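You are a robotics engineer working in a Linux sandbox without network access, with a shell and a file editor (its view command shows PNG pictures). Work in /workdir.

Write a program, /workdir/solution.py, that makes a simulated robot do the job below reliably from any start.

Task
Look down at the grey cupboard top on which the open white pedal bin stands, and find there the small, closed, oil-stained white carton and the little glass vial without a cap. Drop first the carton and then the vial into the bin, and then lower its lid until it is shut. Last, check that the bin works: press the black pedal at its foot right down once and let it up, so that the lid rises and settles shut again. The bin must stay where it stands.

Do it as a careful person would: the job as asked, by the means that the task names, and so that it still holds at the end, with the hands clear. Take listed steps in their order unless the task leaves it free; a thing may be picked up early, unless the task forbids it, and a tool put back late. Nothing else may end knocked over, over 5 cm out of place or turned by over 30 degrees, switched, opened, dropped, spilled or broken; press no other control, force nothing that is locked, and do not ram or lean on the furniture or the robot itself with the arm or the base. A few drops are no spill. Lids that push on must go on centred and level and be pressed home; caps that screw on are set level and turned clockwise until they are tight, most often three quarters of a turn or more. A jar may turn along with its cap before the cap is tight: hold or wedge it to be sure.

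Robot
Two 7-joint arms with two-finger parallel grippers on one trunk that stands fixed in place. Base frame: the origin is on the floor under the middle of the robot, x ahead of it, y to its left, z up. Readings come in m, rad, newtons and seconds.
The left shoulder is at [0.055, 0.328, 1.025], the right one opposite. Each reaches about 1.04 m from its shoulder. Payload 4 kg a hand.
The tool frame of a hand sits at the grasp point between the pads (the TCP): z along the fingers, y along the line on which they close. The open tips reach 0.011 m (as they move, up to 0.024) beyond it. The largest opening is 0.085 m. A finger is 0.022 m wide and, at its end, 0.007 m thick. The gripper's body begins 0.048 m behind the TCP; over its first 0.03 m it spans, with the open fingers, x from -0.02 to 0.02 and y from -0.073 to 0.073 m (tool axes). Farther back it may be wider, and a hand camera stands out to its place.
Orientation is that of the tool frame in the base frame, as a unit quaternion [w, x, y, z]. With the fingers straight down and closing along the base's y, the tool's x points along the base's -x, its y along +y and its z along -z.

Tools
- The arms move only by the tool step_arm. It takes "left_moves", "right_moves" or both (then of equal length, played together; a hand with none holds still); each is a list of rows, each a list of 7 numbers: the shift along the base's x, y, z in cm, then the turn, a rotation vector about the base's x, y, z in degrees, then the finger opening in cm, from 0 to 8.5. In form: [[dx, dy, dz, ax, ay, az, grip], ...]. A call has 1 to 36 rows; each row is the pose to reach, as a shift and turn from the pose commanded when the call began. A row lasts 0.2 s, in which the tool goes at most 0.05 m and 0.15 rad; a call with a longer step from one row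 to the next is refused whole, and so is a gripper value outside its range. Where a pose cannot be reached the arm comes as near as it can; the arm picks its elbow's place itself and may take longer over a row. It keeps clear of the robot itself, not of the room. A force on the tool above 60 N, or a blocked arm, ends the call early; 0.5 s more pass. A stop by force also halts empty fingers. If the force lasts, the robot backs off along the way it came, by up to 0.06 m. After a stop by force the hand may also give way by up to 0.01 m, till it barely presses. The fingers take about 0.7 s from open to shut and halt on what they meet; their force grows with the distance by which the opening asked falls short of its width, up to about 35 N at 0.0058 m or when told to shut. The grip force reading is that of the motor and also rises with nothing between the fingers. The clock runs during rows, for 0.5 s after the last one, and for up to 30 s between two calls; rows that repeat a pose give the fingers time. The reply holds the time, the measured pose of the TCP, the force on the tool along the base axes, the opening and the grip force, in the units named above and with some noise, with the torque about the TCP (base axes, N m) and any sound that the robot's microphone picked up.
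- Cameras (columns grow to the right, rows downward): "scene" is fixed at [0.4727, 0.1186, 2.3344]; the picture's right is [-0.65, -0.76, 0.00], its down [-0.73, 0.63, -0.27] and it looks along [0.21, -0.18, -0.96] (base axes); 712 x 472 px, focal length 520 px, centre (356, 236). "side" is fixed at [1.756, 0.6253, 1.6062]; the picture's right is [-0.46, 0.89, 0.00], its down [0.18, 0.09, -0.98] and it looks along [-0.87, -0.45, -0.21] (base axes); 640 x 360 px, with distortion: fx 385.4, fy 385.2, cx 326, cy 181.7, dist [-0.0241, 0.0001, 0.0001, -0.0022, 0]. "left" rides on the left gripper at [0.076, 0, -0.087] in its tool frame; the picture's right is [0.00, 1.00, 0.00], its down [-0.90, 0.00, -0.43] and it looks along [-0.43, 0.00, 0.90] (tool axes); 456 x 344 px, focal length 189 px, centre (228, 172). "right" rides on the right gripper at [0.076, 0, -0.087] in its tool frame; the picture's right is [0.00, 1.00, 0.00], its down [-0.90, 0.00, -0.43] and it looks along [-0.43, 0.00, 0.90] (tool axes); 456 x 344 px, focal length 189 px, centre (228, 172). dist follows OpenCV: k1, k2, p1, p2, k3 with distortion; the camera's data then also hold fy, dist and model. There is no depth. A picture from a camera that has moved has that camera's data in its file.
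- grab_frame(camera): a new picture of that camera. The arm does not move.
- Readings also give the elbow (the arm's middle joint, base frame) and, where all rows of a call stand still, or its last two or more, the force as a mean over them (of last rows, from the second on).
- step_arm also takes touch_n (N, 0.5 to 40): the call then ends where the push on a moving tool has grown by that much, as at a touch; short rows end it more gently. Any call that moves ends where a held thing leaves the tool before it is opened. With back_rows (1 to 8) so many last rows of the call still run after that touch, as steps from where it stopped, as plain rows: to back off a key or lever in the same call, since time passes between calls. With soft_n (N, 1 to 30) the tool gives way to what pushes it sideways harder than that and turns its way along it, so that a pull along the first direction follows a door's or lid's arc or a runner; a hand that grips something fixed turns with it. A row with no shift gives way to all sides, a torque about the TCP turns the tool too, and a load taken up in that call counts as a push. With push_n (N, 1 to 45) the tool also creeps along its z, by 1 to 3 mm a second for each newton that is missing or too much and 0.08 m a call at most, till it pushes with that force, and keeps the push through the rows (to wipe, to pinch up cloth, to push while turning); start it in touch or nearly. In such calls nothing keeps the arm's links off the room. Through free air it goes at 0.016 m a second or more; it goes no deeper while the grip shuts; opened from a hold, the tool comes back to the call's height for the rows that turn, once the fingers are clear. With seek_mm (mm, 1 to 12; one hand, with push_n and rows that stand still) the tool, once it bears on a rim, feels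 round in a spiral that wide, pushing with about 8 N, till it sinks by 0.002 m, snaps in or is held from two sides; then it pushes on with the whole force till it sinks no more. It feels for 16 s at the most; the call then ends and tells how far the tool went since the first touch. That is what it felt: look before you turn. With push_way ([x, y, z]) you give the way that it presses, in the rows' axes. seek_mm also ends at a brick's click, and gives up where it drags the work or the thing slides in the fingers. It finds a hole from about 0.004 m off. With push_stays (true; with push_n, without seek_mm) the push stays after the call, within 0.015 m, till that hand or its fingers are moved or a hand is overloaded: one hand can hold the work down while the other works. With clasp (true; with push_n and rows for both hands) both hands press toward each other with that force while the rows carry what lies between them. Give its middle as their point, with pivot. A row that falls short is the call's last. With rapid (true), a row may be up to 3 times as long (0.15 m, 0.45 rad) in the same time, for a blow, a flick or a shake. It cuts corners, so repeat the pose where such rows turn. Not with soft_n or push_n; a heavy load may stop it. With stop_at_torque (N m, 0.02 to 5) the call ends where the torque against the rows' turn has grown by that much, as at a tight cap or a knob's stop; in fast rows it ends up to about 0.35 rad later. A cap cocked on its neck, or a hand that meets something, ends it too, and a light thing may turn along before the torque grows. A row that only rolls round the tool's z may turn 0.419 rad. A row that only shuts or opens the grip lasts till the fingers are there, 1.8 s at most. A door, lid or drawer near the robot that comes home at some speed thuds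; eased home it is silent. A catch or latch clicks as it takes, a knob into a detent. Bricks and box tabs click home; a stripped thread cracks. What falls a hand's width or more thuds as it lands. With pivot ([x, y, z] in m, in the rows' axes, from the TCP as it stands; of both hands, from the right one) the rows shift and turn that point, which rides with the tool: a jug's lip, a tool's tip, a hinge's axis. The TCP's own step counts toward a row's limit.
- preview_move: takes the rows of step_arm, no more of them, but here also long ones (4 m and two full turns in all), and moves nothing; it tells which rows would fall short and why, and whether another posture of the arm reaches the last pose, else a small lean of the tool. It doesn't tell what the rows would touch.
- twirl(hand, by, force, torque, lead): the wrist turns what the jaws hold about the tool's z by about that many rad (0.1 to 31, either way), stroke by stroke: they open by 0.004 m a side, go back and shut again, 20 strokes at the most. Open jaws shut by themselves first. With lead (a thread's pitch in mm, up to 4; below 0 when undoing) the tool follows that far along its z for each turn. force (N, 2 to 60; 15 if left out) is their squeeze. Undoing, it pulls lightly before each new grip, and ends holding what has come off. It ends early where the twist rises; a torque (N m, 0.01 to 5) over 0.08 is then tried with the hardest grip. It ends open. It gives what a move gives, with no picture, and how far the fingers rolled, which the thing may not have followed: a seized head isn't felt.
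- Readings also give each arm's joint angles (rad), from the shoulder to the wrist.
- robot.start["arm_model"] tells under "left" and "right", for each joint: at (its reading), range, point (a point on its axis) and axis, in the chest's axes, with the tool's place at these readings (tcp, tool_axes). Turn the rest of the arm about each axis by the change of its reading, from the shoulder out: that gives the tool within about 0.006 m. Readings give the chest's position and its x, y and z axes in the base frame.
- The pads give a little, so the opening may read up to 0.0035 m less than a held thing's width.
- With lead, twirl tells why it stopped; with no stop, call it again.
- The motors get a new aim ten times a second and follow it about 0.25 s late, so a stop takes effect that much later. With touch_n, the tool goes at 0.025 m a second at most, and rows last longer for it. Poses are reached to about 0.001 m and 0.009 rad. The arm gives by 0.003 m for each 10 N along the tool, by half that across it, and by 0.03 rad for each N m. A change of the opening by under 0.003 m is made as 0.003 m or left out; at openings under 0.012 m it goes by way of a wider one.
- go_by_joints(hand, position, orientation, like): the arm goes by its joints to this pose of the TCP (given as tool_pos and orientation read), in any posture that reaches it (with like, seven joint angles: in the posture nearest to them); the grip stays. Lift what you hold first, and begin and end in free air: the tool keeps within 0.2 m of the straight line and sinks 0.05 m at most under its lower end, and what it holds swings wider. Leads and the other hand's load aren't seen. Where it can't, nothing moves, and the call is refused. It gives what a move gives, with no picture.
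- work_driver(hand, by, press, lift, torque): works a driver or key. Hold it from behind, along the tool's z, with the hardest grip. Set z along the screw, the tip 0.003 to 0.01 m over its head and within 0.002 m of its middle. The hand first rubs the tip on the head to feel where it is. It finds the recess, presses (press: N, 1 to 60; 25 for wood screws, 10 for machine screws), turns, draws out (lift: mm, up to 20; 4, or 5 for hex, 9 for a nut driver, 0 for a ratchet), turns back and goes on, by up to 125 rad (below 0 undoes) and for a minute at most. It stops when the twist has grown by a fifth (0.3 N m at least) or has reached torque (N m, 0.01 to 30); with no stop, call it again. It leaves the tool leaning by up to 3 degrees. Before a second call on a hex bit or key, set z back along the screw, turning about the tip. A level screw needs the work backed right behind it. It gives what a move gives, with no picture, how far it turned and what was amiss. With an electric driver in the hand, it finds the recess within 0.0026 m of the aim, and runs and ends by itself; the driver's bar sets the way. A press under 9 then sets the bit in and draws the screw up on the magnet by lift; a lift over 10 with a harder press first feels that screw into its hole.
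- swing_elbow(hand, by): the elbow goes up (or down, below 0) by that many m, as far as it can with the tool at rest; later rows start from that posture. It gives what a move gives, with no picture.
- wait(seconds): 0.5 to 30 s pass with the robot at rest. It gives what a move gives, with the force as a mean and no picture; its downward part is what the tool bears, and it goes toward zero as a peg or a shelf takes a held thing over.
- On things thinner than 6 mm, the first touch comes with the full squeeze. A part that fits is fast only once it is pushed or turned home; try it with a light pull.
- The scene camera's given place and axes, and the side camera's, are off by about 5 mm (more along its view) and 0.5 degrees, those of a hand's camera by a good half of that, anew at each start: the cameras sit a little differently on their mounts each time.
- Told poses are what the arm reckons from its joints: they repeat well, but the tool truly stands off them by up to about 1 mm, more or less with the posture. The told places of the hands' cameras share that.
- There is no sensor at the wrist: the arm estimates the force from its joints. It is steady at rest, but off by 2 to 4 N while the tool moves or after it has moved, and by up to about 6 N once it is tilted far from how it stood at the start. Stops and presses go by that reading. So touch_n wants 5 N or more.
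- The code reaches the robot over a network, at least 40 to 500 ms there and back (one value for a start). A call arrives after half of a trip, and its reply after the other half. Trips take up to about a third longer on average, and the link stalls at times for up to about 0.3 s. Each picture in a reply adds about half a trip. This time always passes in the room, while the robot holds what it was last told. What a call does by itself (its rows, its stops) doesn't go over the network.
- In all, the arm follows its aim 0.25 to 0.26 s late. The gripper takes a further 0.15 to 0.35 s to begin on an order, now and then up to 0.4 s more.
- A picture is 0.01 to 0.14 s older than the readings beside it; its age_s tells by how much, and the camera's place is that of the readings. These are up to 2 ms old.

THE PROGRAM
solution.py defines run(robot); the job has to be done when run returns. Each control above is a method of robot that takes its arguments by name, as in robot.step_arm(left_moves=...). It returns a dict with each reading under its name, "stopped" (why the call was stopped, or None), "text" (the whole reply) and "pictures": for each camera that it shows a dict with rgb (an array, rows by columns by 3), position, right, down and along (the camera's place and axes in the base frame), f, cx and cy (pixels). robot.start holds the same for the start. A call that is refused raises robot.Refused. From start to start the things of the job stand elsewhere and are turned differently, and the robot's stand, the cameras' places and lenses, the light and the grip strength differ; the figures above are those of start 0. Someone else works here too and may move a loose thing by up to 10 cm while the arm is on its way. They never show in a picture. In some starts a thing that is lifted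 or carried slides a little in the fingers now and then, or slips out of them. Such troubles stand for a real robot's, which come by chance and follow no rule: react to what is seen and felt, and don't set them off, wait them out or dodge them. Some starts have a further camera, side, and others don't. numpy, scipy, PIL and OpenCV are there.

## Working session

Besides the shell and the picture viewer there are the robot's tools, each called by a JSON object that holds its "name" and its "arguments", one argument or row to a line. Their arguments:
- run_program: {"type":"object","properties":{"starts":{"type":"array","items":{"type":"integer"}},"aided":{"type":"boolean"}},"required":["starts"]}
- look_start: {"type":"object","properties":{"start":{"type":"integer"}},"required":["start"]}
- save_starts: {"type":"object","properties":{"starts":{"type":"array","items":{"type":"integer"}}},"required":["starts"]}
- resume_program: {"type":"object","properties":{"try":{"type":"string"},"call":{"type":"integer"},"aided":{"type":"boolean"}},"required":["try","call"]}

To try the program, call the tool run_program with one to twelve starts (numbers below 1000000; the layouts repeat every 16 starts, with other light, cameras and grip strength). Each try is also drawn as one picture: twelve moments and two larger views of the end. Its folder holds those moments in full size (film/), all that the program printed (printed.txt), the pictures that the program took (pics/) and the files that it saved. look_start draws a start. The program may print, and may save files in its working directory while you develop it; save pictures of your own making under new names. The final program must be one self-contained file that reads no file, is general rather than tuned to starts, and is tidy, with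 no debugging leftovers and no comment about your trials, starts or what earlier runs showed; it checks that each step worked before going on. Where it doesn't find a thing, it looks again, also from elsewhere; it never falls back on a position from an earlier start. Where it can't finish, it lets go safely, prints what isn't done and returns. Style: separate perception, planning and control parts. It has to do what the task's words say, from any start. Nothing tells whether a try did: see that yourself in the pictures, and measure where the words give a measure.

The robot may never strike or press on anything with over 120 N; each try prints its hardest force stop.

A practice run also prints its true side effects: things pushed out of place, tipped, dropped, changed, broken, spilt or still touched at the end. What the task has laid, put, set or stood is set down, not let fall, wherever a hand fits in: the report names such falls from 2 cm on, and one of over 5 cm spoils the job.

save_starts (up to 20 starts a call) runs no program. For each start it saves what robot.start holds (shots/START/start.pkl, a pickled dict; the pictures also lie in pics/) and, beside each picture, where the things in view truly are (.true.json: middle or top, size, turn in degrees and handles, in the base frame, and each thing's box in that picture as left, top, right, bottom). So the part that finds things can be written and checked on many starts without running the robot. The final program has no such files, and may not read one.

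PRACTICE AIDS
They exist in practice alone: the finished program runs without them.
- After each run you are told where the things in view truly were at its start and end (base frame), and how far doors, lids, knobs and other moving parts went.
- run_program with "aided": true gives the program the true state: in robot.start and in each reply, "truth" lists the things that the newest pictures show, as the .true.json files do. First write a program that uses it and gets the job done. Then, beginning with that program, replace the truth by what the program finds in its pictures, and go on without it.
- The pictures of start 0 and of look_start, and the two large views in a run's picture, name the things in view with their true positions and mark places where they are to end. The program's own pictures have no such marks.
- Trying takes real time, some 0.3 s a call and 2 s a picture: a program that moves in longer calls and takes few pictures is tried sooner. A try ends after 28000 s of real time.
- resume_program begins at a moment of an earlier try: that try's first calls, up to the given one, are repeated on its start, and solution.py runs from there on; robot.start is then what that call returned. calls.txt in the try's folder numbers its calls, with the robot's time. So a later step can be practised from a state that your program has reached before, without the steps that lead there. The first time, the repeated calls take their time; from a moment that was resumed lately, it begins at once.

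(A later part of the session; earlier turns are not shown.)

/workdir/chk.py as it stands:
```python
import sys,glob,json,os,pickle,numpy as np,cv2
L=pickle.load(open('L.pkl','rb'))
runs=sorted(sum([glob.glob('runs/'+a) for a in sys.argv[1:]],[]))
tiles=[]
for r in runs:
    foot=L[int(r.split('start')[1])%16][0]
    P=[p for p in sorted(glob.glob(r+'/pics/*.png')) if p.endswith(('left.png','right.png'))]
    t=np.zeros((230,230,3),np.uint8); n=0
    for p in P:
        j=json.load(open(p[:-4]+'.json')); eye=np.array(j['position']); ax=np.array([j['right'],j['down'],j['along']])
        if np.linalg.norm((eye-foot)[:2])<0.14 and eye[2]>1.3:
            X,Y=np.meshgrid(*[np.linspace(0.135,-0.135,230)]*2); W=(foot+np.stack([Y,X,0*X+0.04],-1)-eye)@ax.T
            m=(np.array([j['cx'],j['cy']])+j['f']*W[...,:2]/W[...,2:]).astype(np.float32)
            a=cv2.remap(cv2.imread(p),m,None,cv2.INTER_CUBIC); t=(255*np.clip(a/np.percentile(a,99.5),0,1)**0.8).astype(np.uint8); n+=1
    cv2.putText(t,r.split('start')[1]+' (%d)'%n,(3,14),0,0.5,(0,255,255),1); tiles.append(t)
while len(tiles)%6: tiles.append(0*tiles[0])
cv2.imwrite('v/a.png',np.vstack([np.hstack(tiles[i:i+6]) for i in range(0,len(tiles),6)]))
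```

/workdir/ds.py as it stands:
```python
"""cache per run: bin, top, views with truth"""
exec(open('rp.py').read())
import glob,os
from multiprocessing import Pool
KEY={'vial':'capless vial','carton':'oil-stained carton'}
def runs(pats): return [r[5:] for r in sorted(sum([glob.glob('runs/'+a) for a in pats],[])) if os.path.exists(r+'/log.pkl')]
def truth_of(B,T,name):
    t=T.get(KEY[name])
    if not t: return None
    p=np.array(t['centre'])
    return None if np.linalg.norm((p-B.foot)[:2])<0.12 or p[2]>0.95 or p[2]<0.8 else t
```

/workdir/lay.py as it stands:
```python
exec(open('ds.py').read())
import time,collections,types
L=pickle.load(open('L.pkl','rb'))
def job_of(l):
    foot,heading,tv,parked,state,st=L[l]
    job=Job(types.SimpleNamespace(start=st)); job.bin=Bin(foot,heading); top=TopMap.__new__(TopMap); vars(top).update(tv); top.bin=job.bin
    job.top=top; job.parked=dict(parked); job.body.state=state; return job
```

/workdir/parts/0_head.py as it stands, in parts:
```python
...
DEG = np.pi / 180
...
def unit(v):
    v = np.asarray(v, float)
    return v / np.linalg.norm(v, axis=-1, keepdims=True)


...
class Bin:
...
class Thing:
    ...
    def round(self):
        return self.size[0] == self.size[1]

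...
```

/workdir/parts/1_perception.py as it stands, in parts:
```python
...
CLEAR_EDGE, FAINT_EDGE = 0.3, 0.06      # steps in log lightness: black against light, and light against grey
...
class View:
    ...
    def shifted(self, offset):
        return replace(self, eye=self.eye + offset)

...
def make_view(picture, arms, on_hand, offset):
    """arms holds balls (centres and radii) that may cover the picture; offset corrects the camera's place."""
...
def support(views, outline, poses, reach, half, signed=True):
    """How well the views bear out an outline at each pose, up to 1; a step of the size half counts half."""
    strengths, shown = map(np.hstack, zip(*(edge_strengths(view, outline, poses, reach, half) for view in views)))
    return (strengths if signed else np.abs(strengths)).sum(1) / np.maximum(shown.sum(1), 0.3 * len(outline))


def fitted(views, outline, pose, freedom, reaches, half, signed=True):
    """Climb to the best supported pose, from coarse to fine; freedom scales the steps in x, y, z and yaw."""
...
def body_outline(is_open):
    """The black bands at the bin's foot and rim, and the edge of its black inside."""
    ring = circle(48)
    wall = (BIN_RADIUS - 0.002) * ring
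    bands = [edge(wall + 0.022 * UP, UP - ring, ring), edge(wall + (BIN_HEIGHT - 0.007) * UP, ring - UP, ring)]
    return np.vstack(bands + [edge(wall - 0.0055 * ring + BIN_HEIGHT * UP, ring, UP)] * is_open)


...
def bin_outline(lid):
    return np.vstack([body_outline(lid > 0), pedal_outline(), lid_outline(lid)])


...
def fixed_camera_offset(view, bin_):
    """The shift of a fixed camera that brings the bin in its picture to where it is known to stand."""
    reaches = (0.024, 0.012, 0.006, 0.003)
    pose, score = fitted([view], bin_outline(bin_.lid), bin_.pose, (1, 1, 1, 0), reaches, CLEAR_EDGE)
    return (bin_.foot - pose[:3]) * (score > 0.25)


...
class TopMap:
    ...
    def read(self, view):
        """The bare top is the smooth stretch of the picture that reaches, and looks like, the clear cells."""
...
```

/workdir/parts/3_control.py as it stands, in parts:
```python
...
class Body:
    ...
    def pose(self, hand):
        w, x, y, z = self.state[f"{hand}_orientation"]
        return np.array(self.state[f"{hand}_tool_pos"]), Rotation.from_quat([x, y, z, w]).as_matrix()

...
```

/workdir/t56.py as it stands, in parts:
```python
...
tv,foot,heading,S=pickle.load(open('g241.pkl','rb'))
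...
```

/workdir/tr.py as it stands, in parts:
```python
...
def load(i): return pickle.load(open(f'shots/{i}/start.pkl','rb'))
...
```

View /workdir/v/a.png

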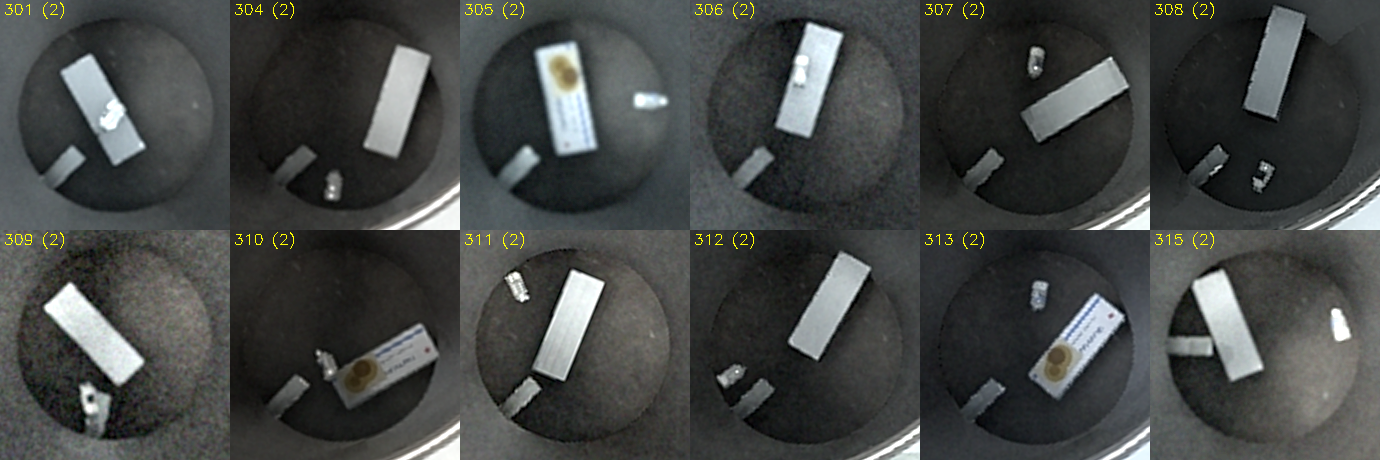

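{"name": "run_program", "arguments": {
  "starts": [314,316,318,319,427,429,417,418,421,426,428,431]
}}

```text
start 314: the program ran to its end; ended at 347 s after 123 calls; force stops 0; side effects: none; picture: runs/045_start314/film.png
truly, at the start (base frame, m): oil-stained carton middle [0.656, 0.25, 0.88], turned -153.0 degrees; capless vial middle [0.601, -0.289, 0.877], turned -92.0 degrees; pedal bin lid middle [0.785, -0.117, 1.334], turned to 94.0 degrees (shut 0.0, open 94.0); pedal middle [0.574, 0.094, 0.899], turned to -0.0 degrees (shut 0.0, open 6.0); carton lid middle [0.656, 0.25, 0.902], turned to -0.0 degrees (shut 0.0, open 165.0)
truly, at the end (base frame, m): capless vial middle [0.762, 0.04, 0.891], turned -119.0 degrees; pedal bin lid middle [0.68, -0.011, 1.223], turned to -0.0 degrees (shut 0.0, open 94.0); pedal middle [0.574, 0.094, 0.899], turned to -0.0 degrees (shut 0.0, open 6.0); spray bottle trigger middle [0.42, -0.828, 1.045], turned to -0.0 degrees (shut 0.0, open 20.0)
truly, parts that move: pedal bin lid turns from 0 (shut) to 94 (open) degrees: 94 at the start, -0 to 94 on the way, -0 at the end; pedal turns from 0 (shut) to 6 (open) degrees: -0 at the start, -0 to 6.5 on the way, -0 at the end; carton lid turns from 0 (shut) to 165 (open) degrees: -0 at the start, -0 to -0 on the way, -0 at the end; spray bottle trigger turns from 0 (shut) to 20 (open) degrees: -0 at the start, -0 to -0 on the way, -0 at the end; rear dust flap turns from 0 (shut) to 150 (open) degrees: -0 at the start, -0 to -0 on the way, -0 at the end; sample box lid turns from 0 (shut) to 115 (open) degrees: -0 at the start, -0 to -0 on the way, -0 at the end
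The job is done.

start 316: the program ran to its end; ended at 404 s after 131 calls; force stops 0; side effects: none; picture: runs/045_start316/film.png
truly, at the start (base frame, m): oil-stained carton middle [0.649, 0.278, 0.88], turned -60.0 degrees; bin top [0.68, -0.045, 0.884], turned -135.0 degrees; capless vial middle [0.645, -0.342, 0.877], turned -20.0 degrees; pedal bin lid middle [0.785, -0.15, 1.334], turned to 94.0 degrees (shut 0.0, open 94.0); pedal middle [0.574, 0.061, 0.899], turned to -0.0 degrees (shut 0.0, open 6.0); carton lid middle [0.649, 0.278, 0.902], turned to -0.0 degrees (shut 0.0, open 165.0)
truly, at the end (base frame, m): oil-stained carton middle [0.719, -0.064, 0.904], turned -122.0 degrees; capless vial middle [0.684, -0.048, 0.934], turned -100.0 degrees; pedal bin lid middle [0.68, -0.044, 1.223], turned to -0.0 degrees (shut 0.0, open 94.0); pedal middle [0.574, 0.061, 0.899], turned to -0.0 degrees (shut 0.0, open 6.0)
truly, parts that move: pedal bin lid turns from 0 (shut) to 94 (open) degrees: 94 at the start, -0 to 94 on the way, -0 at the end; pedal turns from 0 (shut) to 6 (open) degrees: -0 at the start, -0 to 6.5 on the way, -0 at the end; carton lid turns from 0 (shut) to 165 (open) degrees: -0 at the start, -0 to 1.3 on the way, -0 at the end
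The job is done.

start 318: the program ran to its end; ended at 308 s after 126 calls; force stops 0; side effects: none; picture: runs/045_start318/film.png
truly, at the start (base frame, m): oil-stained carton middle [0.699, 0.396, 0.88], turned -136.0 degrees; bin top [0.72, -0.07, 0.884], turned -135.0 degrees; capless vial middle [0.688, -0.423, 0.877], turned 0.0 degrees; pedal bin lid middle [0.825, -0.175, 1.334], turned to 94.0 degrees (shut 0.0, open 94.0); pedal middle [0.614, 0.036, 0.899], turned to -0.0 degrees (shut 0.0, open 6.0); carton lid middle [0.699, 0.396, 0.902], turned to -0.0 degrees (shut 0.0, open 165.0)
truly, at the end (base frame, m): oil-stained carton middle [0.775, -0.047, 0.903], turned 41.0 degrees; pedal bin lid middle [0.719, -0.069, 1.223], turned to -0.0 degrees (shut 0.0, open 94.0); pedal middle [0.614, 0.036, 0.899], turned to -0.0 degrees (shut 0.0, open 6.0)
truly, parts that move: pedal bin lid turns from 0 (shut) to 94 (open) degrees: 94 at the start, -0 to 94 on the way, -0 at the end; pedal turns from 0 (shut) to 6 (open) degrees: -0 at the start, -0 to 6.5 on the way, -0 at the end; carton lid turns from 0 (shut) to 165 (open) degrees: -0 at the start, -0 to -0 on the way, 0 at the end; sample box lid turns from 0 (shut) to 115 (open) degrees: -0 at the start, -0 to -0 on the way, -0 at the end
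The job is done.

start 319: the program ran to its end; ended at 357 s after 122 calls; force stops 0; side effects: none; picture: runs/045_start319/film.png
truly, at the start (base frame, m): oil-stained carton middle [0.551, 0.416, 0.88], turned 128.0 degrees; bin top [0.63, 0.136, 0.884], turned -135.0 degrees; capless vial middle [0.585, -0.144, 0.877], turned 76.0 degrees; pedal bin lid middle [0.735, 0.031, 1.334], turned to 94.0 degrees (shut 0.0, open 94.0); pedal middle [0.524, 0.242, 0.899], turned to -0.0 degrees (shut 0.0, open 6.0); carton lid middle [0.551, 0.416, 0.902], turned to -0.0 degrees (shut 0.0, open 165.0); spray bottle trigger middle [0.37, -0.678, 1.045], turned to -0.0 degrees (shut 0.0, open 20.0); sample box lid middle [0.608, -0.45, 0.868], turned to -0.0 degrees (shut 0.0, open 115.0); sponge middle [0.37, -0.568, 0.836]; pedal bin middle [0.63, 0.136, 1.032], turned -135.0 degrees; lidded sample box middle [0.61, -0.45, 0.843], turned -94.0 degrees; flip-off cap middle [0.59, -0.595, 0.856], turned -90.0 degrees; spray bottle middle [0.37, -0.715, 0.955], turned -90.0 degrees; green-capped vial middle [0.59, -0.595, 0.837], turned -90.0 degrees
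truly, at the end (base frame, m): oil-stained carton middle [0.68, 0.13, 0.904], turned 73.0 degrees; bin top [0.63, 0.136, 0.884], turned -135.0 degrees; capless vial middle [0.59, 0.164, 0.891], turned 83.0 degrees; pedal bin lid middle [0.629, 0.137, 1.223], turned to -0.0 degrees (shut 0.0, open 94.0); pedal middle [0.524, 0.242, 0.899], turned to -0.0 degrees (shut 0.0, open 6.0); spray bottle trigger middle [0.37, -0.678, 1.045], turned to -0.0 degrees (shut 0.0, open 20.0)
truly, parts that move: pedal bin lid turns from 0 (shut) to 94 (open) degrees: 94 at the start, -0 to 94 on the way, -0 at the end; pedal turns from 0 (shut) to 6 (open) degrees: -0 at the start, -0 to 6.5 on the way, -0 at the end; carton lid turns from 0 (shut) to 165 (open) degrees: -0 at the start, -0 to -0 on the way, -0 at the end; spray bottle trigger turns from 0 (shut) to 20 (open) degrees: -0 at the start, -0 to -0 on the way, -0 at the end; sample box lid turns from 0 (shut) to 115 (open) degrees: -0 at the start, -0 to -0 on the way, -0 at the end
The job is done.

start 427: the program ran to its end; ended at 402 s after 145 calls; force stops 0; side effects: none; picture: runs/045_start427/film.png
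truly, at the start (base frame, m): oil-stained carton middle [0.877, -0.13, 0.88], turned 27.0 degrees; capless vial middle [0.506, -0.472, 0.877], turned 175.0 degrees; pedal bin lid middle [0.703, -0.526, 1.334], turned to 94.0 degrees (shut 0.0, open 94.0); pedal middle [0.703, -0.228, 0.899], turned to -0.0 degrees (shut 0.0, open 6.0); pedal bin middle [0.703, -0.378, 1.032], turned 180.0 degrees
truly, at the end (base frame, m): oil-stained carton middle [0.747, -0.4, 0.904], turned -93.0 degrees; capless vial middle [0.739, -0.372, 0.891], turned -90.0 degrees; pedal bin lid middle [0.703, -0.377, 1.223], turned to -0.0 degrees (shut 0.0, open 94.0); pedal middle [0.703, -0.228, 0.899], turned to -0.0 degrees (shut 0.0, open 6.0)
truly, parts that move: pedal bin lid turns from 0 (shut) to 94 (open) degrees: 94 at the start, -0 to 94 on the way, -0 at the end; pedal turns from 0 (shut) to 6 (open) degrees: -0 at the start, -0 to 6.5 on the way, -0 at the end; carton lid turns from 0 (shut) to 165 (open) degrees: -0 at the start, -0 to -0 on the way, -0 at the end; rear dust flap turns from 0 (shut) to 150 (open) degrees: -0 at the start, -0 to -0 on the way, -0 at the end
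The job is done.

start 429: the program ran to its end; ended at 376 s after 127 calls; force stops 0; side effects: none; picture: runs/045_start429/film.png
truly, at the start (base frame, m): oil-stained carton middle [0.661, 0.691, 0.88], turned -97.0 degrees; capless vial middle [0.674, -0.048, 0.877], turned -162.0 degrees; pedal bin lid middle [0.815, 0.175, 1.334], turned to 94.0 degrees (shut 0.0, open 94.0); pedal middle [0.604, 0.386, 0.899], turned to -0.0 degrees (shut 0.0, open 6.0); spray bottle trigger middle [0.52, -0.628, 1.045], turned to -0.0 degrees (shut 0.0, open 20.0); sponge middle [0.52, -0.518, 0.836]; spray bottle middle [0.52, -0.665, 0.955], turned -90.0 degrees
truly, at the end (base frame, m): bin top [0.71, 0.28, 0.884], turned -135.0 degrees; capless vial middle [0.778, 0.276, 0.891], turned -92.0 degrees; pedal bin lid middle [0.709, 0.281, 1.223], turned to -0.0 degrees (shut 0.0, open 94.0); pedal middle [0.604, 0.386, 0.899], turned to -0.0 degrees (shut 0.0, open 6.0); spray bottle trigger middle [0.52, -0.628, 1.045], turned to -0.0 degrees (shut 0.0, open 20.0)
truly, parts that move: pedal bin lid turns from 0 (shut) to 94 (open) degrees: 94 at the start, -0 to 94 on the way, -0 at the end; pedal turns from 0 (shut) to 6 (open) degrees: -0 at the start, -0 to 6.5 on the way, -0 at the end; spray bottle trigger turns from 0 (shut) to 20 (open) degrees: -0 at the start, -0 to -0 on the way, -0 at the end; carton lid turns from 0 (shut) to 165 (open) degrees: -0 at the start, -0 to -0 on the way, -0 at the end; sample box lid turns from 0 (shut) to 115 (open) degrees: -0 at the start, -0 to -0 on the way, -0 at the end
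The job is done.

start 417: the program ran to its end; ended at 356 s after 130 calls; force stops 0; side effects: none; picture: runs/045_start417/film.png
truly, at the start (base frame, m): oil-stained carton middle [0.606, -0.112, 0.88], turned 74.0 degrees; capless vial middle [0.619, -0.713, 0.877], turned -113.0 degrees; pedal bin lid middle [0.785, -0.465, 1.334], turned to 94.0 degrees (shut 0.0, open 94.0); pedal middle [0.574, -0.254, 0.899], turned to -0.0 degrees (shut 0.0, open 6.0); pedal bin middle [0.68, -0.36, 1.032], turned -135.0 degrees; carton lid middle [0.606, -0.112, 0.902], turned to -0.0 degrees (shut 0.0, open 165.0)
truly, at the end (base frame, m): oil-stained carton middle [0.687, -0.32, 0.903], turned 103.0 degrees; pedal bin lid middle [0.679, -0.359, 1.223], turned to -0.0 degrees (shut 0.0, open 94.0); pedal middle [0.574, -0.254, 0.899], turned to -0.0 degrees (shut 0.0, open 6.0)
truly, parts that move: pedal bin lid turns from 0 (shut) to 94 (open) degrees: 94 at the start, -0 to 94 on the way, -0 at the end; pedal turns from 0 (shut) to 6 (open) degrees: -0 at the start, -0 to 6.5 on the way, -0 at the end; carton lid turns from 0 (shut) to 165 (open) degrees: -0 at the start, -0 to 3.9 on the way, 3.9 at the end; front dust flap turns from 0 (shut) to 150 (open) degrees: -0 at the start, -0 to -0 on the way, 0 at the end; sample box lid turns from 0 (shut) to 115 (open) degrees: -0 at the start, -0 to -0 on the way, -0 at the end
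The job is done.

start 418: the program ran to its end; ended at 417 s after 138 calls; force stops 0; side effects: none; picture: runs/045_start418/film.png
truly, at the start (base frame, m): oil-stained carton middle [0.585, 0.474, 0.88], turned 59.0 degrees; capless vial middle [0.595, -0.211, 0.877], turned -83.0 degrees; pedal bin lid middle [0.74, -0.025, 1.334], turned to 94.0 degrees (shut 0.0, open 94.0); pedal middle [0.529, 0.186, 0.899], turned to -0.0 degrees (shut 0.0, open 6.0); carton lid middle [0.585, 0.474, 0.902], turned to -0.0 degrees (shut 0.0, open 165.0); pedal bin middle [0.635, 0.08, 1.032], turned -135.0 degrees
truly, at the end (base frame, m): bin top [0.635, 0.08, 0.884], turned -135.0 degrees; capless vial middle [0.687, 0.124, 0.891], turned 168.0 degrees; pedal bin lid middle [0.635, 0.081, 1.223], turned to -0.0 degrees (shut 0.0, open 94.0); pedal middle [0.529, 0.186, 0.899], turned to -0.0 degrees (shut 0.0, open 6.0); spray bottle trigger middle [0.52, -0.828, 1.045], turned to -0.0 degrees (shut 0.0, open 20.0)
truly, parts that move: pedal bin lid turns from 0 (shut) to 94 (open) degrees: 94 at the start, -0 to 94 on the way, -0 at the end; pedal turns from 0 (shut) to 6 (open) degrees: -0 at the start, -0 to 6.5 on the way, -0 at the end; carton lid turns from 0 (shut) to 165 (open) degrees: -0 at the start, -0 to 7.8 on the way, -0 at the end; spray bottle trigger turns from 0 (shut) to 20 (open) degrees: -0 at the start, -0 to -0 on the way, -0 at the end; sample box lid turns from 0 (shut) to 115 (open) degrees: -0 at the start, -0 to -0 on the way, -0 at the end
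The job is done.

start 421: the program ran to its end; ended at 412 s after 152 calls; force stops 0; side effects: none; picture: runs/045_start421/film.png
truly, at the start (base frame, m): oil-stained carton middle [0.557, 0.076, 0.88], turned 53.0 degrees; capless vial middle [0.636, -0.513, 0.877], turned -129.0 degrees; pedal bin lid middle [0.812, -0.253, 1.334], turned to 94.0 degrees (shut 0.0, open 94.0); pedal middle [0.52, -0.191, 0.899], turned to -0.0 degrees (shut 0.0, open 6.0); pedal bin middle [0.667, -0.222, 1.032], turned -102.0 degrees; carton lid middle [0.557, 0.076, 0.902], turned to -0.0 degrees (shut 0.0, open 165.0)
truly, at the end (base frame, m): oil-stained carton middle [0.703, -0.225, 0.903], turned 95.0 degrees; pedal bin lid middle [0.666, -0.222, 1.223], turned to -0.0 degrees (shut 0.0, open 94.0); pedal middle [0.52, -0.191, 0.899], turned to -0.0 degrees (shut 0.0, open 6.0)
truly, parts that move: pedal bin lid turns from 0 (shut) to 94 (open) degrees: 94 at the start, -0 to 94 on the way, -0 at the end; pedal turns from 0 (shut) to 6 (open) degrees: -0 at the start, -0 to 6.5 on the way, -0 at the end; carton lid turns from 0 (shut) to 165 (open) degrees: -0 at the start, -0 to 0.8 on the way, 0.8 at the end; left supply cupboard door turns from 0 (shut) to 105 (open) degrees: 0 at the start, 0 to 0 on the way, 0 at the end; sample box lid turns from 0 (shut) to 115 (open) degrees: -0 at the start, -0 to -0 on the way, -0 at the end
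The job is done.

start 426: the program ran to its end; ended at 345 s after 125 calls; force stops 0; side effects: none; picture: runs/045_start426/film.png
truly, at the start (base frame, m): oil-stained carton middle [0.656, 0.25, 0.88], turned -153.0 degrees; bin top [0.68, -0.012, 0.884], turned -135.0 degrees; capless vial middle [0.601, -0.289, 0.877], turned -92.0 degrees; pedal bin lid middle [0.785, -0.117, 1.334], turned to 94.0 degrees (shut 0.0, open 94.0); pedal middle [0.574, 0.094, 0.899], turned to -0.0 degrees (shut 0.0, open 6.0); carton lid middle [0.656, 0.25, 0.902], turned to -0.0 degrees (shut 0.0, open 165.0)
truly, at the end (base frame, m): capless vial middle [0.775, 0.012, 0.934], turned 45.0 degrees; pedal bin lid middle [0.68, -0.011, 1.223], turned to -0.0 degrees (shut 0.0, open 94.0); pedal middle [0.574, 0.094, 0.899], turned to -0.0 degrees (shut 0.0, open 6.0); spray bottle trigger middle [0.42, -0.828, 1.045], turned to -0.0 degrees (shut 0.0, open 20.0)
truly, parts that move: pedal bin lid turns from 0 (shut) to 94 (open) degrees: 94 at the start, -0 to 94 on the way, -0 at the end; pedal turns from 0 (shut) to 6 (open) degrees: -0 at the start, -0 to 6.5 on the way, -0 at the end; carton lid turns from 0 (shut) to 165 (open) degrees: -0 at the start, -0 to 3.6 on the way, -0 at the end; spray bottle trigger turns from 0 (shut) to 20 (open) degrees: -0 at the start, -0 to -0 on the way, -0 at the end; sample box lid turns from 0 (shut) to 115 (open) degrees: -0 at the start, -0 to -0 on the way, -0 at the end
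The job is done.

start 428: the program ran to its end; ended at 331 s after 125 calls; force stops 0; side effects: none; picture: runs/045_start428/film.png
truly, at the start (base frame, m): oil-stained carton middle [0.649, 0.278, 0.88], turned -60.0 degrees; capless vial middle [0.645, -0.342, 0.877], turned -20.0 degrees; pedal bin lid middle [0.785, -0.15, 1.334], turned to 94.0 degrees (shut 0.0, open 94.0); pedal middle [0.574, 0.061, 0.899], turned to -0.0 degrees (shut 0.0, open 6.0); carton lid middle [0.649, 0.278, 0.902], turned to -0.0 degrees (shut 0.0, open 165.0)
truly, at the end (base frame, m): capless vial middle [0.586, 0.002, 0.901], turned 37.0 degrees; pedal bin lid middle [0.68, -0.044, 1.223], turned to -0.0 degrees (shut 0.0, open 94.0); pedal middle [0.574, 0.061, 0.899], turned to -0.0 degrees (shut 0.0, open 6.0)
truly, parts that move: pedal bin lid turns from 0 (shut) to 94 (open) degrees: 94 at the start, -0 to 94 on the way, -0 at the end; pedal turns from 0 (shut) to 6 (open) degrees: -0 at the start, -0 to 6.5 on the way, -0 at the end; carton lid turns from 0 (shut) to 165 (open) degrees: -0 at the start, -0 to -0 on the way, -0 at the end
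The job is done.

start 431: the program ran to its end; ended at 401 s after 124 calls; force stops 0; side effects: none; picture: runs/045_start431/film.png
truly, at the start (base frame, m): oil-stained carton middle [0.551, 0.416, 0.88], turned 128.0 degrees; bin top [0.63, 0.136, 0.884], turned -135.0 degrees; capless vial middle [0.585, -0.144, 0.877], turned 76.0 degrees; pedal bin lid middle [0.735, 0.031, 1.334], turned to 94.0 degrees (shut 0.0, open 94.0); pedal middle [0.524, 0.242, 0.899], turned to -0.0 degrees (shut 0.0, open 6.0); carton lid middle [0.551, 0.416, 0.902], turned to -0.0 degrees (shut 0.0, open 165.0); spray bottle trigger middle [0.37, -0.678, 1.045], turned to -0.0 degrees (shut 0.0, open 20.0); sample box lid middle [0.608, -0.45, 0.868], turned to -0.0 degrees (shut 0.0, open 115.0); sponge middle [0.37, -0.568, 0.836]; pedal bin middle [0.63, 0.136, 1.032], turned -135.0 degrees; lidded sample box middle [0.61, -0.45, 0.843], turned -94.0 degrees; flip-off cap middle [0.59, -0.595, 0.856], turned -90.0 degrees; spray bottle middle [0.37, -0.715, 0.955], turned -90.0 degrees; green-capped vial middle [0.59, -0.595, 0.837], turned -90.0 degrees
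truly, at the end (base frame, m): oil-stained carton middle [0.649, 0.088, 0.903], turned 71.0 degrees; bin top [0.63, 0.136, 0.884], turned -135.0 degrees; capless vial middle [0.633, 0.144, 0.891], turned 76.0 degrees; pedal bin lid middle [0.63, 0.137, 1.223], turned to -0.0 degrees (shut 0.0, open 94.0); pedal middle [0.524, 0.242, 0.899], turned to -0.0 degrees (shut 0.0, open 6.0); spray bottle trigger middle [0.37, -0.678, 1.045], turned to -0.0 degrees (shut 0.0, open 20.0)
truly, parts that move: pedal bin lid turns from 0 (shut) to 94 (open) degrees: 94 at the start, -0 to 94 on the way, -0 at the end; pedal turns from 0 (shut) to 6 (open) degrees: -0 at the start, -0 to 6.5 on the way, -0 at the end; carton lid turns from 0 (shut) to 165 (open) degrees: -0 at the start, -0 to -0 on the way, -0 at the end; spray bottle trigger turns from 0 (shut) to 20 (open) degrees: -0 at the start, -0 to -0 on the way, -0 at the end; sample box lid turns from 0 (shut) to 115 (open) degrees: -0 at the start, -0 to -0 on the way, -0 at the end
The job is done.
```

```bash
cd /workdir; python3 chk.py '045*'; for r in runs/044* runs/045*; do echo -n "${r##*start}:$(ls $r/pics | grep -c 'left.png\|right.png')/$(grep -c wait $r/calls.txt) "; done
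```

```text
301:20/2 304:21/3 305:21/3 306:18/2 307:18/2 308:18/2 309:18/2 310:18/2 311:26/2 312:18/2 313:18/2 315:26/2 314:18/2 316:18/2 318:18/2 319:18/2 417:18/2 418:20/2 421:22/3 426:18/2 427:23/2 428:18/2 429:18/2 431:18/2 
```

View /workdir/v/a.png

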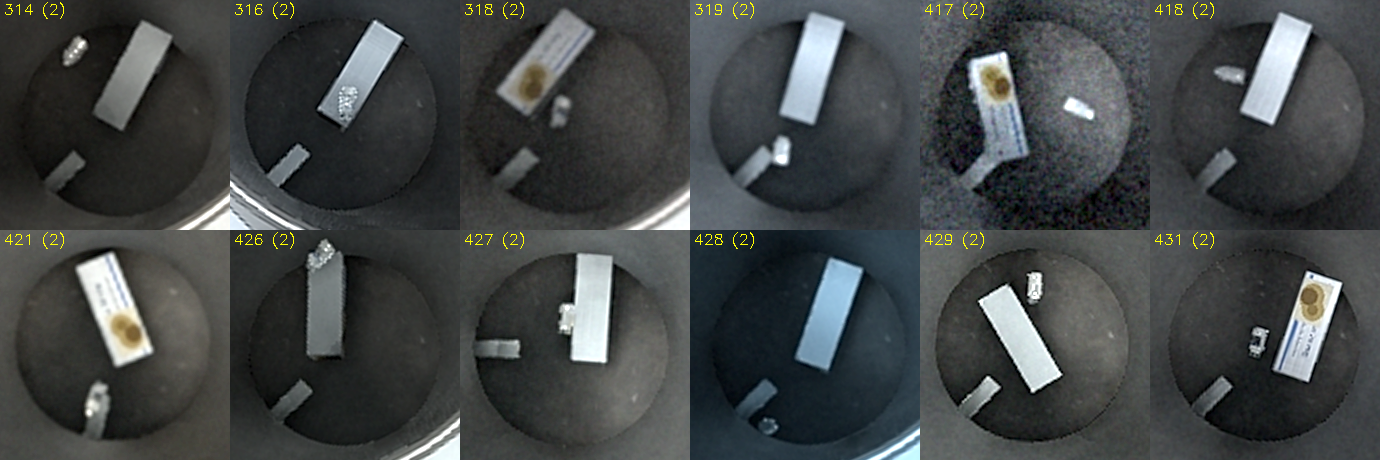

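View /workdir/runs/045_start421/film.png

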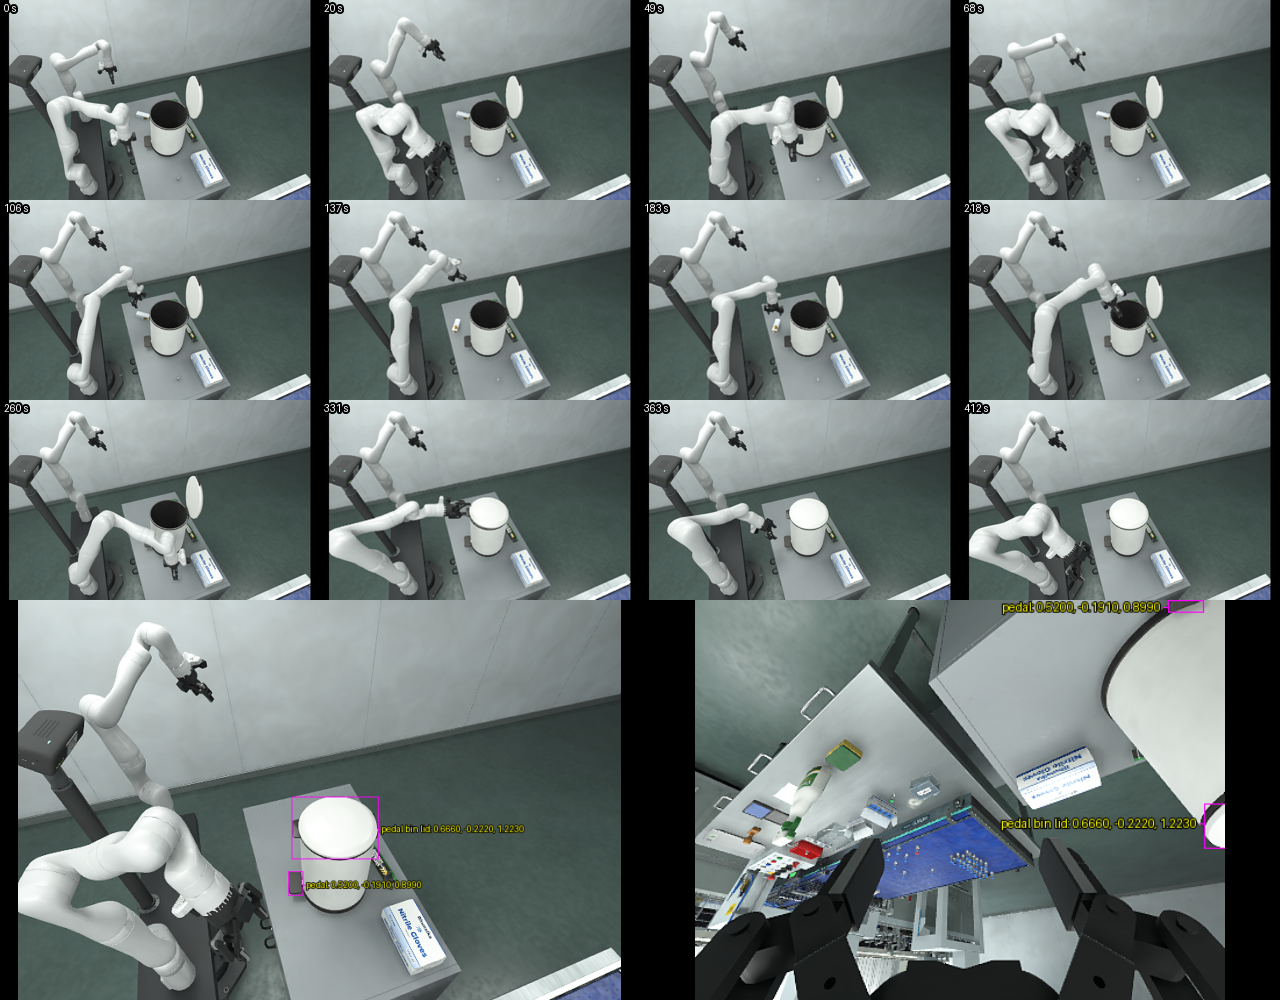

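```bash
cd /workdir; cat > chk2.py <<'E'
import sys,glob,json,os,numpy as np,cv2
rows=[]
for r in sys.argv[1:]:
    r=glob.glob('runs/04[4-9]_start'+r)[0]
    P=[p for p in sorted(glob.glob(r+'/pics/*.png')) if p.endswith(('left.png','right.png'))][10:]
    T=[]
    for p in P[:16]:
        t=cv2.resize(cv2.imread(p)[:258,57:399],(190,143),interpolation=cv2.INTER_AREA); cv2.putText(t,r.split('start')[1]+' '+os.path.basename(p)[:5],(3,12),0,0.4,(0,255,255),1); T.append(t)
    while len(T)%8: T.append(0*T[0])
    rows+=[np.hstack(T[i:i+8]) for i in range(0,len(T),8)]
cv2.imwrite('v/a.png',np.vstack(rows))
E
python3 chk2.py 311 301 418 304
```

```text
(no output)
```

View /workdir/v/a.png

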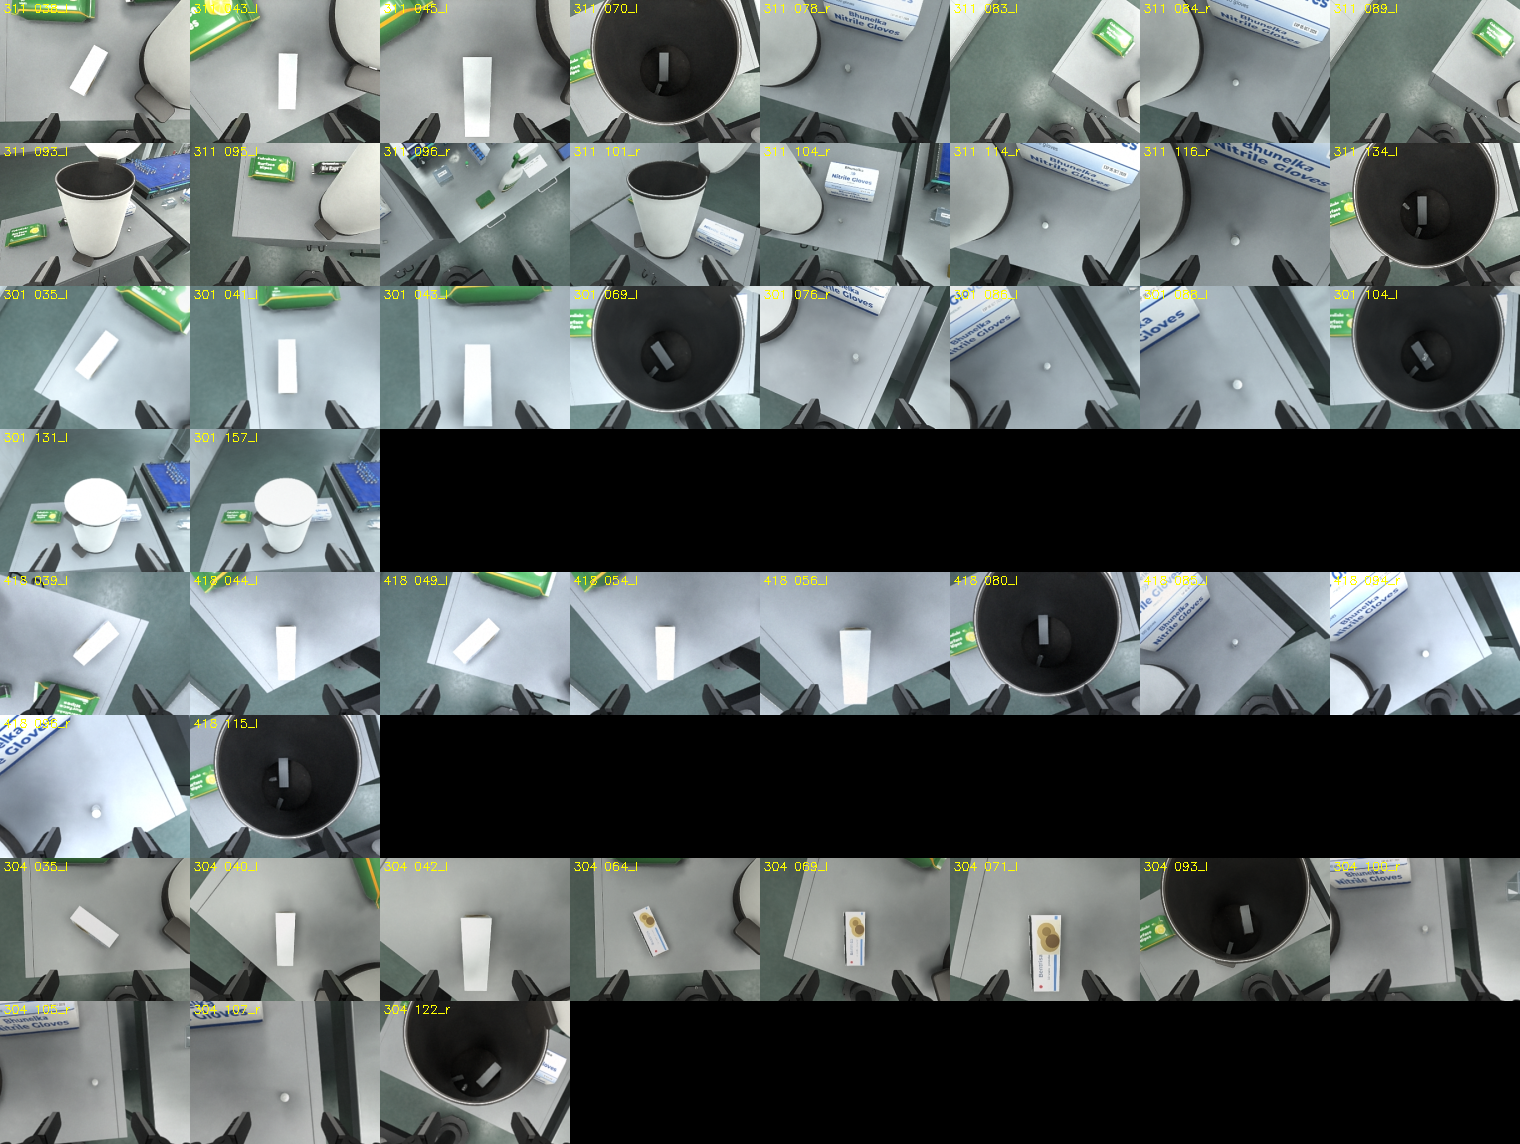

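```bash
cd /workdir; ls runs/044_start311/pics | grep png | tr '\n' ' '; python3 - <<'E'
import cv2,glob,numpy as np
P=[p for p in sorted(glob.glob('runs/044_start311/pics/*.png')) if p.endswith('scene.png') and 79<int(p.split('/')[-1][:3])<115]
print(P); cv2.imwrite('v/a.png',np.hstack([cv2.imread(P[0]),cv2.imread(P[-1])]))
E
```

```text
000_left.png 000_right.png 000_scene.png 000_side.png 001_left.png 002_right.png 003_scene.png 004_side.png 012_left.png 016_left.png 019_left.png 020_right.png 026_right.png 029_right.png 032_scene.png 033_side.png 034_scene.png 038_left.png 041_scene.png 042_side.png 043_left.png 045_left.png 070_left.png 071_scene.png 078_right.png 081_scene.png 082_side.png 083_left.png 084_right.png 085_scene.png 086_side.png 089_left.png 093_left.png 095_left.png 096_right.png 101_right.png 104_right.png 107_scene.png 108_side.png 112_scene.png 113_side.png 114_right.png 116_right.png 134_left.png 140_scene.png 141_side.png 150_scene.png 151_side.png 156_scene.png 157_side.png 160_scene.png 161_side.png 169_scene.png 170_side.png 181_scene.png 182_side.png ['runs/044_start311/pics/081_scene.png', 'runs/044_start311/pics/085_scene.png', 'runs/044_start311/pics/107_scene.png', 'runs/044_start311/pics/112_scene.png']
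```

View /workdir/v/a.png

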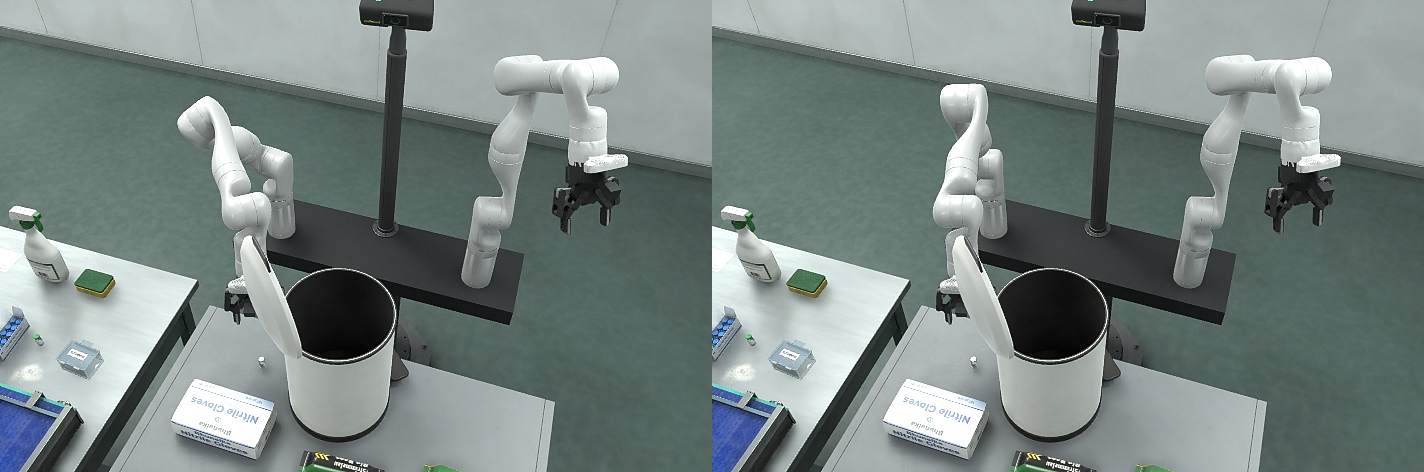

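```bash
cd /workdir; cat > t58.py <<'E'
exec(open('lay.py').read())
import json
def view(p,off=np.zeros(3)):
    j=json.load(open(p[:-4]+'.json')); j['rgb']=cv2.imread(p)[...,::-1]; return make_view(j,[],False,off)
B=Bin(np.array([0.654,0.08,0.86]),135*DEG)
d='runs/044_start311/pics/'
offs=[fixed_camera_offset(view(d+f),B) for f in ('032_scene.png','033_side.png')]; print(offs)
for f,g in (('041_scene.png','042_side.png'),('081_scene.png','082_side.png'),('112_scene.png','113_side.png')):
    for name,views in (('both',[view(d+f,offs[0]),view(d+g,offs[1])]),('scene',[view(d+f,offs[0])]),('side',[view(d+g,offs[1])])):
        poses = B.pose + np.array(list(product(*[np.arange(-0.12, 0.121, 0.006)] * 2, [0], [0])))
        s = support(views, body_outline(False), poses, 0.005, CLEAR_EDGE); here = np.linalg.norm(poses - B.pose, axis=1) < 0.013
        print(f,name,round(s.max(),2),(poses[s.argmax()]-B.pose)[:2],round(s[here].max(),2))
E
python3 t58.py
```

```text
[array([0.009, 0.022, 0.02 ]), array([-0.032,  0.029,  0.013])]
041_scene.png both 0.49 [0. 0.] 0.49
041_scene.png scene 0.55 [0.006 0.   ] 0.55
041_scene.png side 0.52 [-0.012  0.012] 0.51
081_scene.png both 0.48 [0. 0.] 0.48
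081_scene.png scene 0.56 [0.006 0.   ] 0.56
081_scene.png side 0.55 [-0.012  0.012] 0.51
112_scene.png both 0.48 [0. 0.] 0.48
112_scene.png scene 0.56 [0.006 0.   ] 0.56
112_scene.png side 0.54 [-0.012  0.012] 0.5
```

```bash
cd /workdir; cat > t59.py <<'E'
exec(open('t58.py').read().split('offs=')[0])
rng=np.random.default_rng(0)
v0=[view(d+f) for f in ('032_scene.png','033_side.png')]; v1=[view(d+f) for f in ('081_scene.png','082_side.png')]
for t in range(14):
    b=Bin(B.foot+rng.normal(0,0.0015,3),B.heading+rng.normal(0,0.7)*DEG)
    offs=[fixed_camera_offset(v,b) for v in v0]
    sc=[fitted([v], bin_outline(b.lid), b.pose, (1, 1, 1, 0), (0.024, 0.012, 0.006, 0.003), CLEAR_EDGE)[1] for v in v0]
    views=[v.shifted(o) for v,o in zip(v1,offs)]
    poses = b.pose + np.array(list(product(*[np.arange(-0.12, 0.121, 0.006)] * 2, [0], [0])))
    s = support(views, body_outline(False), poses, 0.005, CLEAR_EDGE); here = np.linalg.norm(poses - b.pose, axis=1) < 0.013
    print(offs,np.round(sc,2),round(s.max(),2),(poses[s.argmax()]-b.pose)[:2],round(s[here].max(),2))
E
python3 t59.py; cat runs/044_start311/pics/032_scene.json | head -c 500
```

```text
[array([0.005, 0.02 , 0.014]), array([-0.034,  0.031,  0.014])] [0.31 0.3 ] 0.48 [0. 0.] 0.48
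[array([-0.002,  0.018,  0.005]), array([-0.036,  0.032,  0.016])] [0.32 0.29] 0.48 [0. 0.] 0.48
[array([0., 0., 0.]), array([-0.036,  0.029,  0.013])] [0.24 0.3 ] 0.42 [-0.006 -0.018] 0.3
[array([0.023, 0.023, 0.031]), array([ 0., -0., -0.])] [0.26 0.22] 0.53 [0.012 0.   ] 0.53
[array([0.005, 0.02 , 0.016]), array([-0.032,  0.027,  0.013])] [0.31 0.29] 0.48 [0. 0.] 0.48
[array([0.   , 0.02 , 0.004]), array([-0.034,  0.032,  0.013])] [0.32 0.29] 0.47 [0. 0.] 0.47
[array([0.027, 0.023, 0.031]), array([ 0., -0., -0.])] [0.26 0.23] 0.5 [0.012 0.   ] 0.5
[array([0., 0., 0.]), array([ 0., -0., -0.])] [0.23 0.24] 0.41 [ 0.006 -0.018] 0.28
[array([0.025, 0.025, 0.031]), array([-0.032,  0.029,  0.013])] [0.26 0.3 ] 0.44 [0.012 0.   ] 0.44
[array([0.   , 0.018, 0.007]), array([-0.031,  0.025,  0.013])] [0.32 0.29] 0.47 [0. 0.] 0.47
[array([0.   , 0.022, 0.011]), array([-0.038,  0.034,  0.016])] [0.32 0.3 ] 0.49 [0. 0.] 0.49
[array([0.011, 0.022, 0.025]), array([-0.027,  0.023,  0.013])] [0.29 0.29] 0.49 [0. 0.] 0.49
[array([0.029, 0.025, 0.032]), array([ 0., -0., -0.])] [0.26 0.23] 0.45 [0.012 0.   ] 0.45
[array([0., 0., 0.]), array([ 0., -0., -0.])] [0.25 0.24] 0.38 [ 0.006 -0.018] 0.3
{"position": [1.4217, 0.3552, 2.2945], "right": [-0.3088, 0.9511, 0.0], "down": [0.6884, 0.2236, -0.69], "along": [-0.6562, -0.2131, -0.7238], "f": 641.6, "cx": 356.0, "cy": 236.0, "age_s": 0.074}
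```

```bash
cd /workdir; cat > t60.py <<'E'
exec(open('lay.py').read())
import json
def view(p,off=np.zeros(3)):
    j=json.load(open(p[:-4]+'.json')); j['rgb']=cv2.imread(p)[...,::-1]; return make_view(j,[],False,off)
def one(r):
    n=int(r.split('start')[1]); B=Bin(L[n%16][0],L[n%16][1]); rng=np.random.default_rng(n)
    P=sorted(glob.glob(r+'/pics/*.png')); S=[p for p in P if p.endswith('scene.png') and not p.split('/')[-1].startswith('00')]
    if not S: return []
    k=P.index(S[0]); fs=[S[0]]+[p for p in P[k+1:k+2] if p.endswith('side.png')]
    out=[]
    for t in range(2):
        b=Bin(B.foot+rng.normal(0,0.001,3),B.heading+rng.normal(0,0.5)*DEG); row=[]; vs=[]
        for f in fs:
            v=view(f); pose,sc=fitted([v], bin_outline(b.lid), b.pose, (1, 1, 1, 0), (0.024, 0.012, 0.006, 0.003), CLEAR_EDGE)
            off=b.foot-pose[:3]; ray=unit(b.mouth-v.eye); row.append((f[-8:-4],sc,np.linalg.norm(off),np.linalg.norm(np.cross(off,ray)))); vs.append((v,off,sc))
        rat=[]
        for thr in (0.25,0.12):
            poses = b.pose + np.array(list(product(*[np.arange(-0.12, 0.121, 0.006)] * 2, [0], [0])))
            s = support([v.shifted(o*(sc>thr)) for v,o,sc in vs], body_outline(False), poses, 0.005, CLEAR_EDGE); here = np.linalg.norm(poses - b.pose, axis=1) < 0.013
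            rat.append(s.max()/max(s[here].max(),0.2/1.5))
        out.append((n,row,rat))
    return out
R=sum([glob.glob('runs/'+a) for a in ('017*','02[2-9]*','030*','038*','04[345]*')],[])
with Pool(2) as Pl: O=sum(Pl.map(one,R),[])
print(len(O))
for cam in ('cene','side'):
    E_=sorted([(e[1],n,e[2],e[3]) for n,row,_ in O for e in row if e[0]==cam]); a=np.array(E_)
    print(cam,len(a),np.percentile(a[:,0],[1,5,25,50]),'off',np.percentile(a[:,2],[50,95,100]),'lat',np.percentile(a[:,3],[50,95,100])); print(np.round(a[:8],3).tolist())
for i in (0,1): print(sorted([(round(rat[i],2),n) for n,_,rat in O])[::-1][:8])
E
time python3 t60.py 2>&1 | sed 's/np.float64//g'
```

```text
214
cene 214 [0.235 0.273 0.352 0.4  ] off [0.015 0.039 0.062] lat [0.009 0.024 0.029]
[[0.21, 164.0, 0.062, 0.006], [0.234, 107.0, 0.034, 0.029], [0.235, 107.0, 0.034, 0.029], [0.235, 107.0, 0.034, 0.029], [0.236, 311.0, 0.038, 0.015], [0.258, 231.0, 0.042, 0.016], [0.259, 231.0, 0.042, 0.013], [0.259, 71.0, 0.035, 0.005]]
side 214 [0.238 0.282 0.339 0.363] off [0.013 0.04  0.069] lat [0.007 0.013 0.021]
[[0.153, 231.0, 0.046, 0.007], [0.163, 231.0, 0.069, 0.004], [0.236, 73.0, 0.021, 0.021], [0.249, 73.0, 0.028, 0.017], [0.256, 211.0, 0.059, 0.003], [0.257, 211.0, 0.06, 0.005], [0.271, 241.0, 0.019, 0.008], [0.274, 170.0, 0.048, 0.007]]
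[((1.43), 311), ((1.18), 71), ((1.06), 231), ((1.05), 305), ((1.02), 123), ((1.0), 431), ((1.0), 431), ((1.0), 429)]
[((1.41), 231), ((1.37), 231), ((1.18), 71), ((1.09), 107), ((1.07), 107), ((1.05), 305), ((1.04), 164), ((1.03), 107)]
real	1m53.622s
user	3m22.114s
sys	0m17.814s
```

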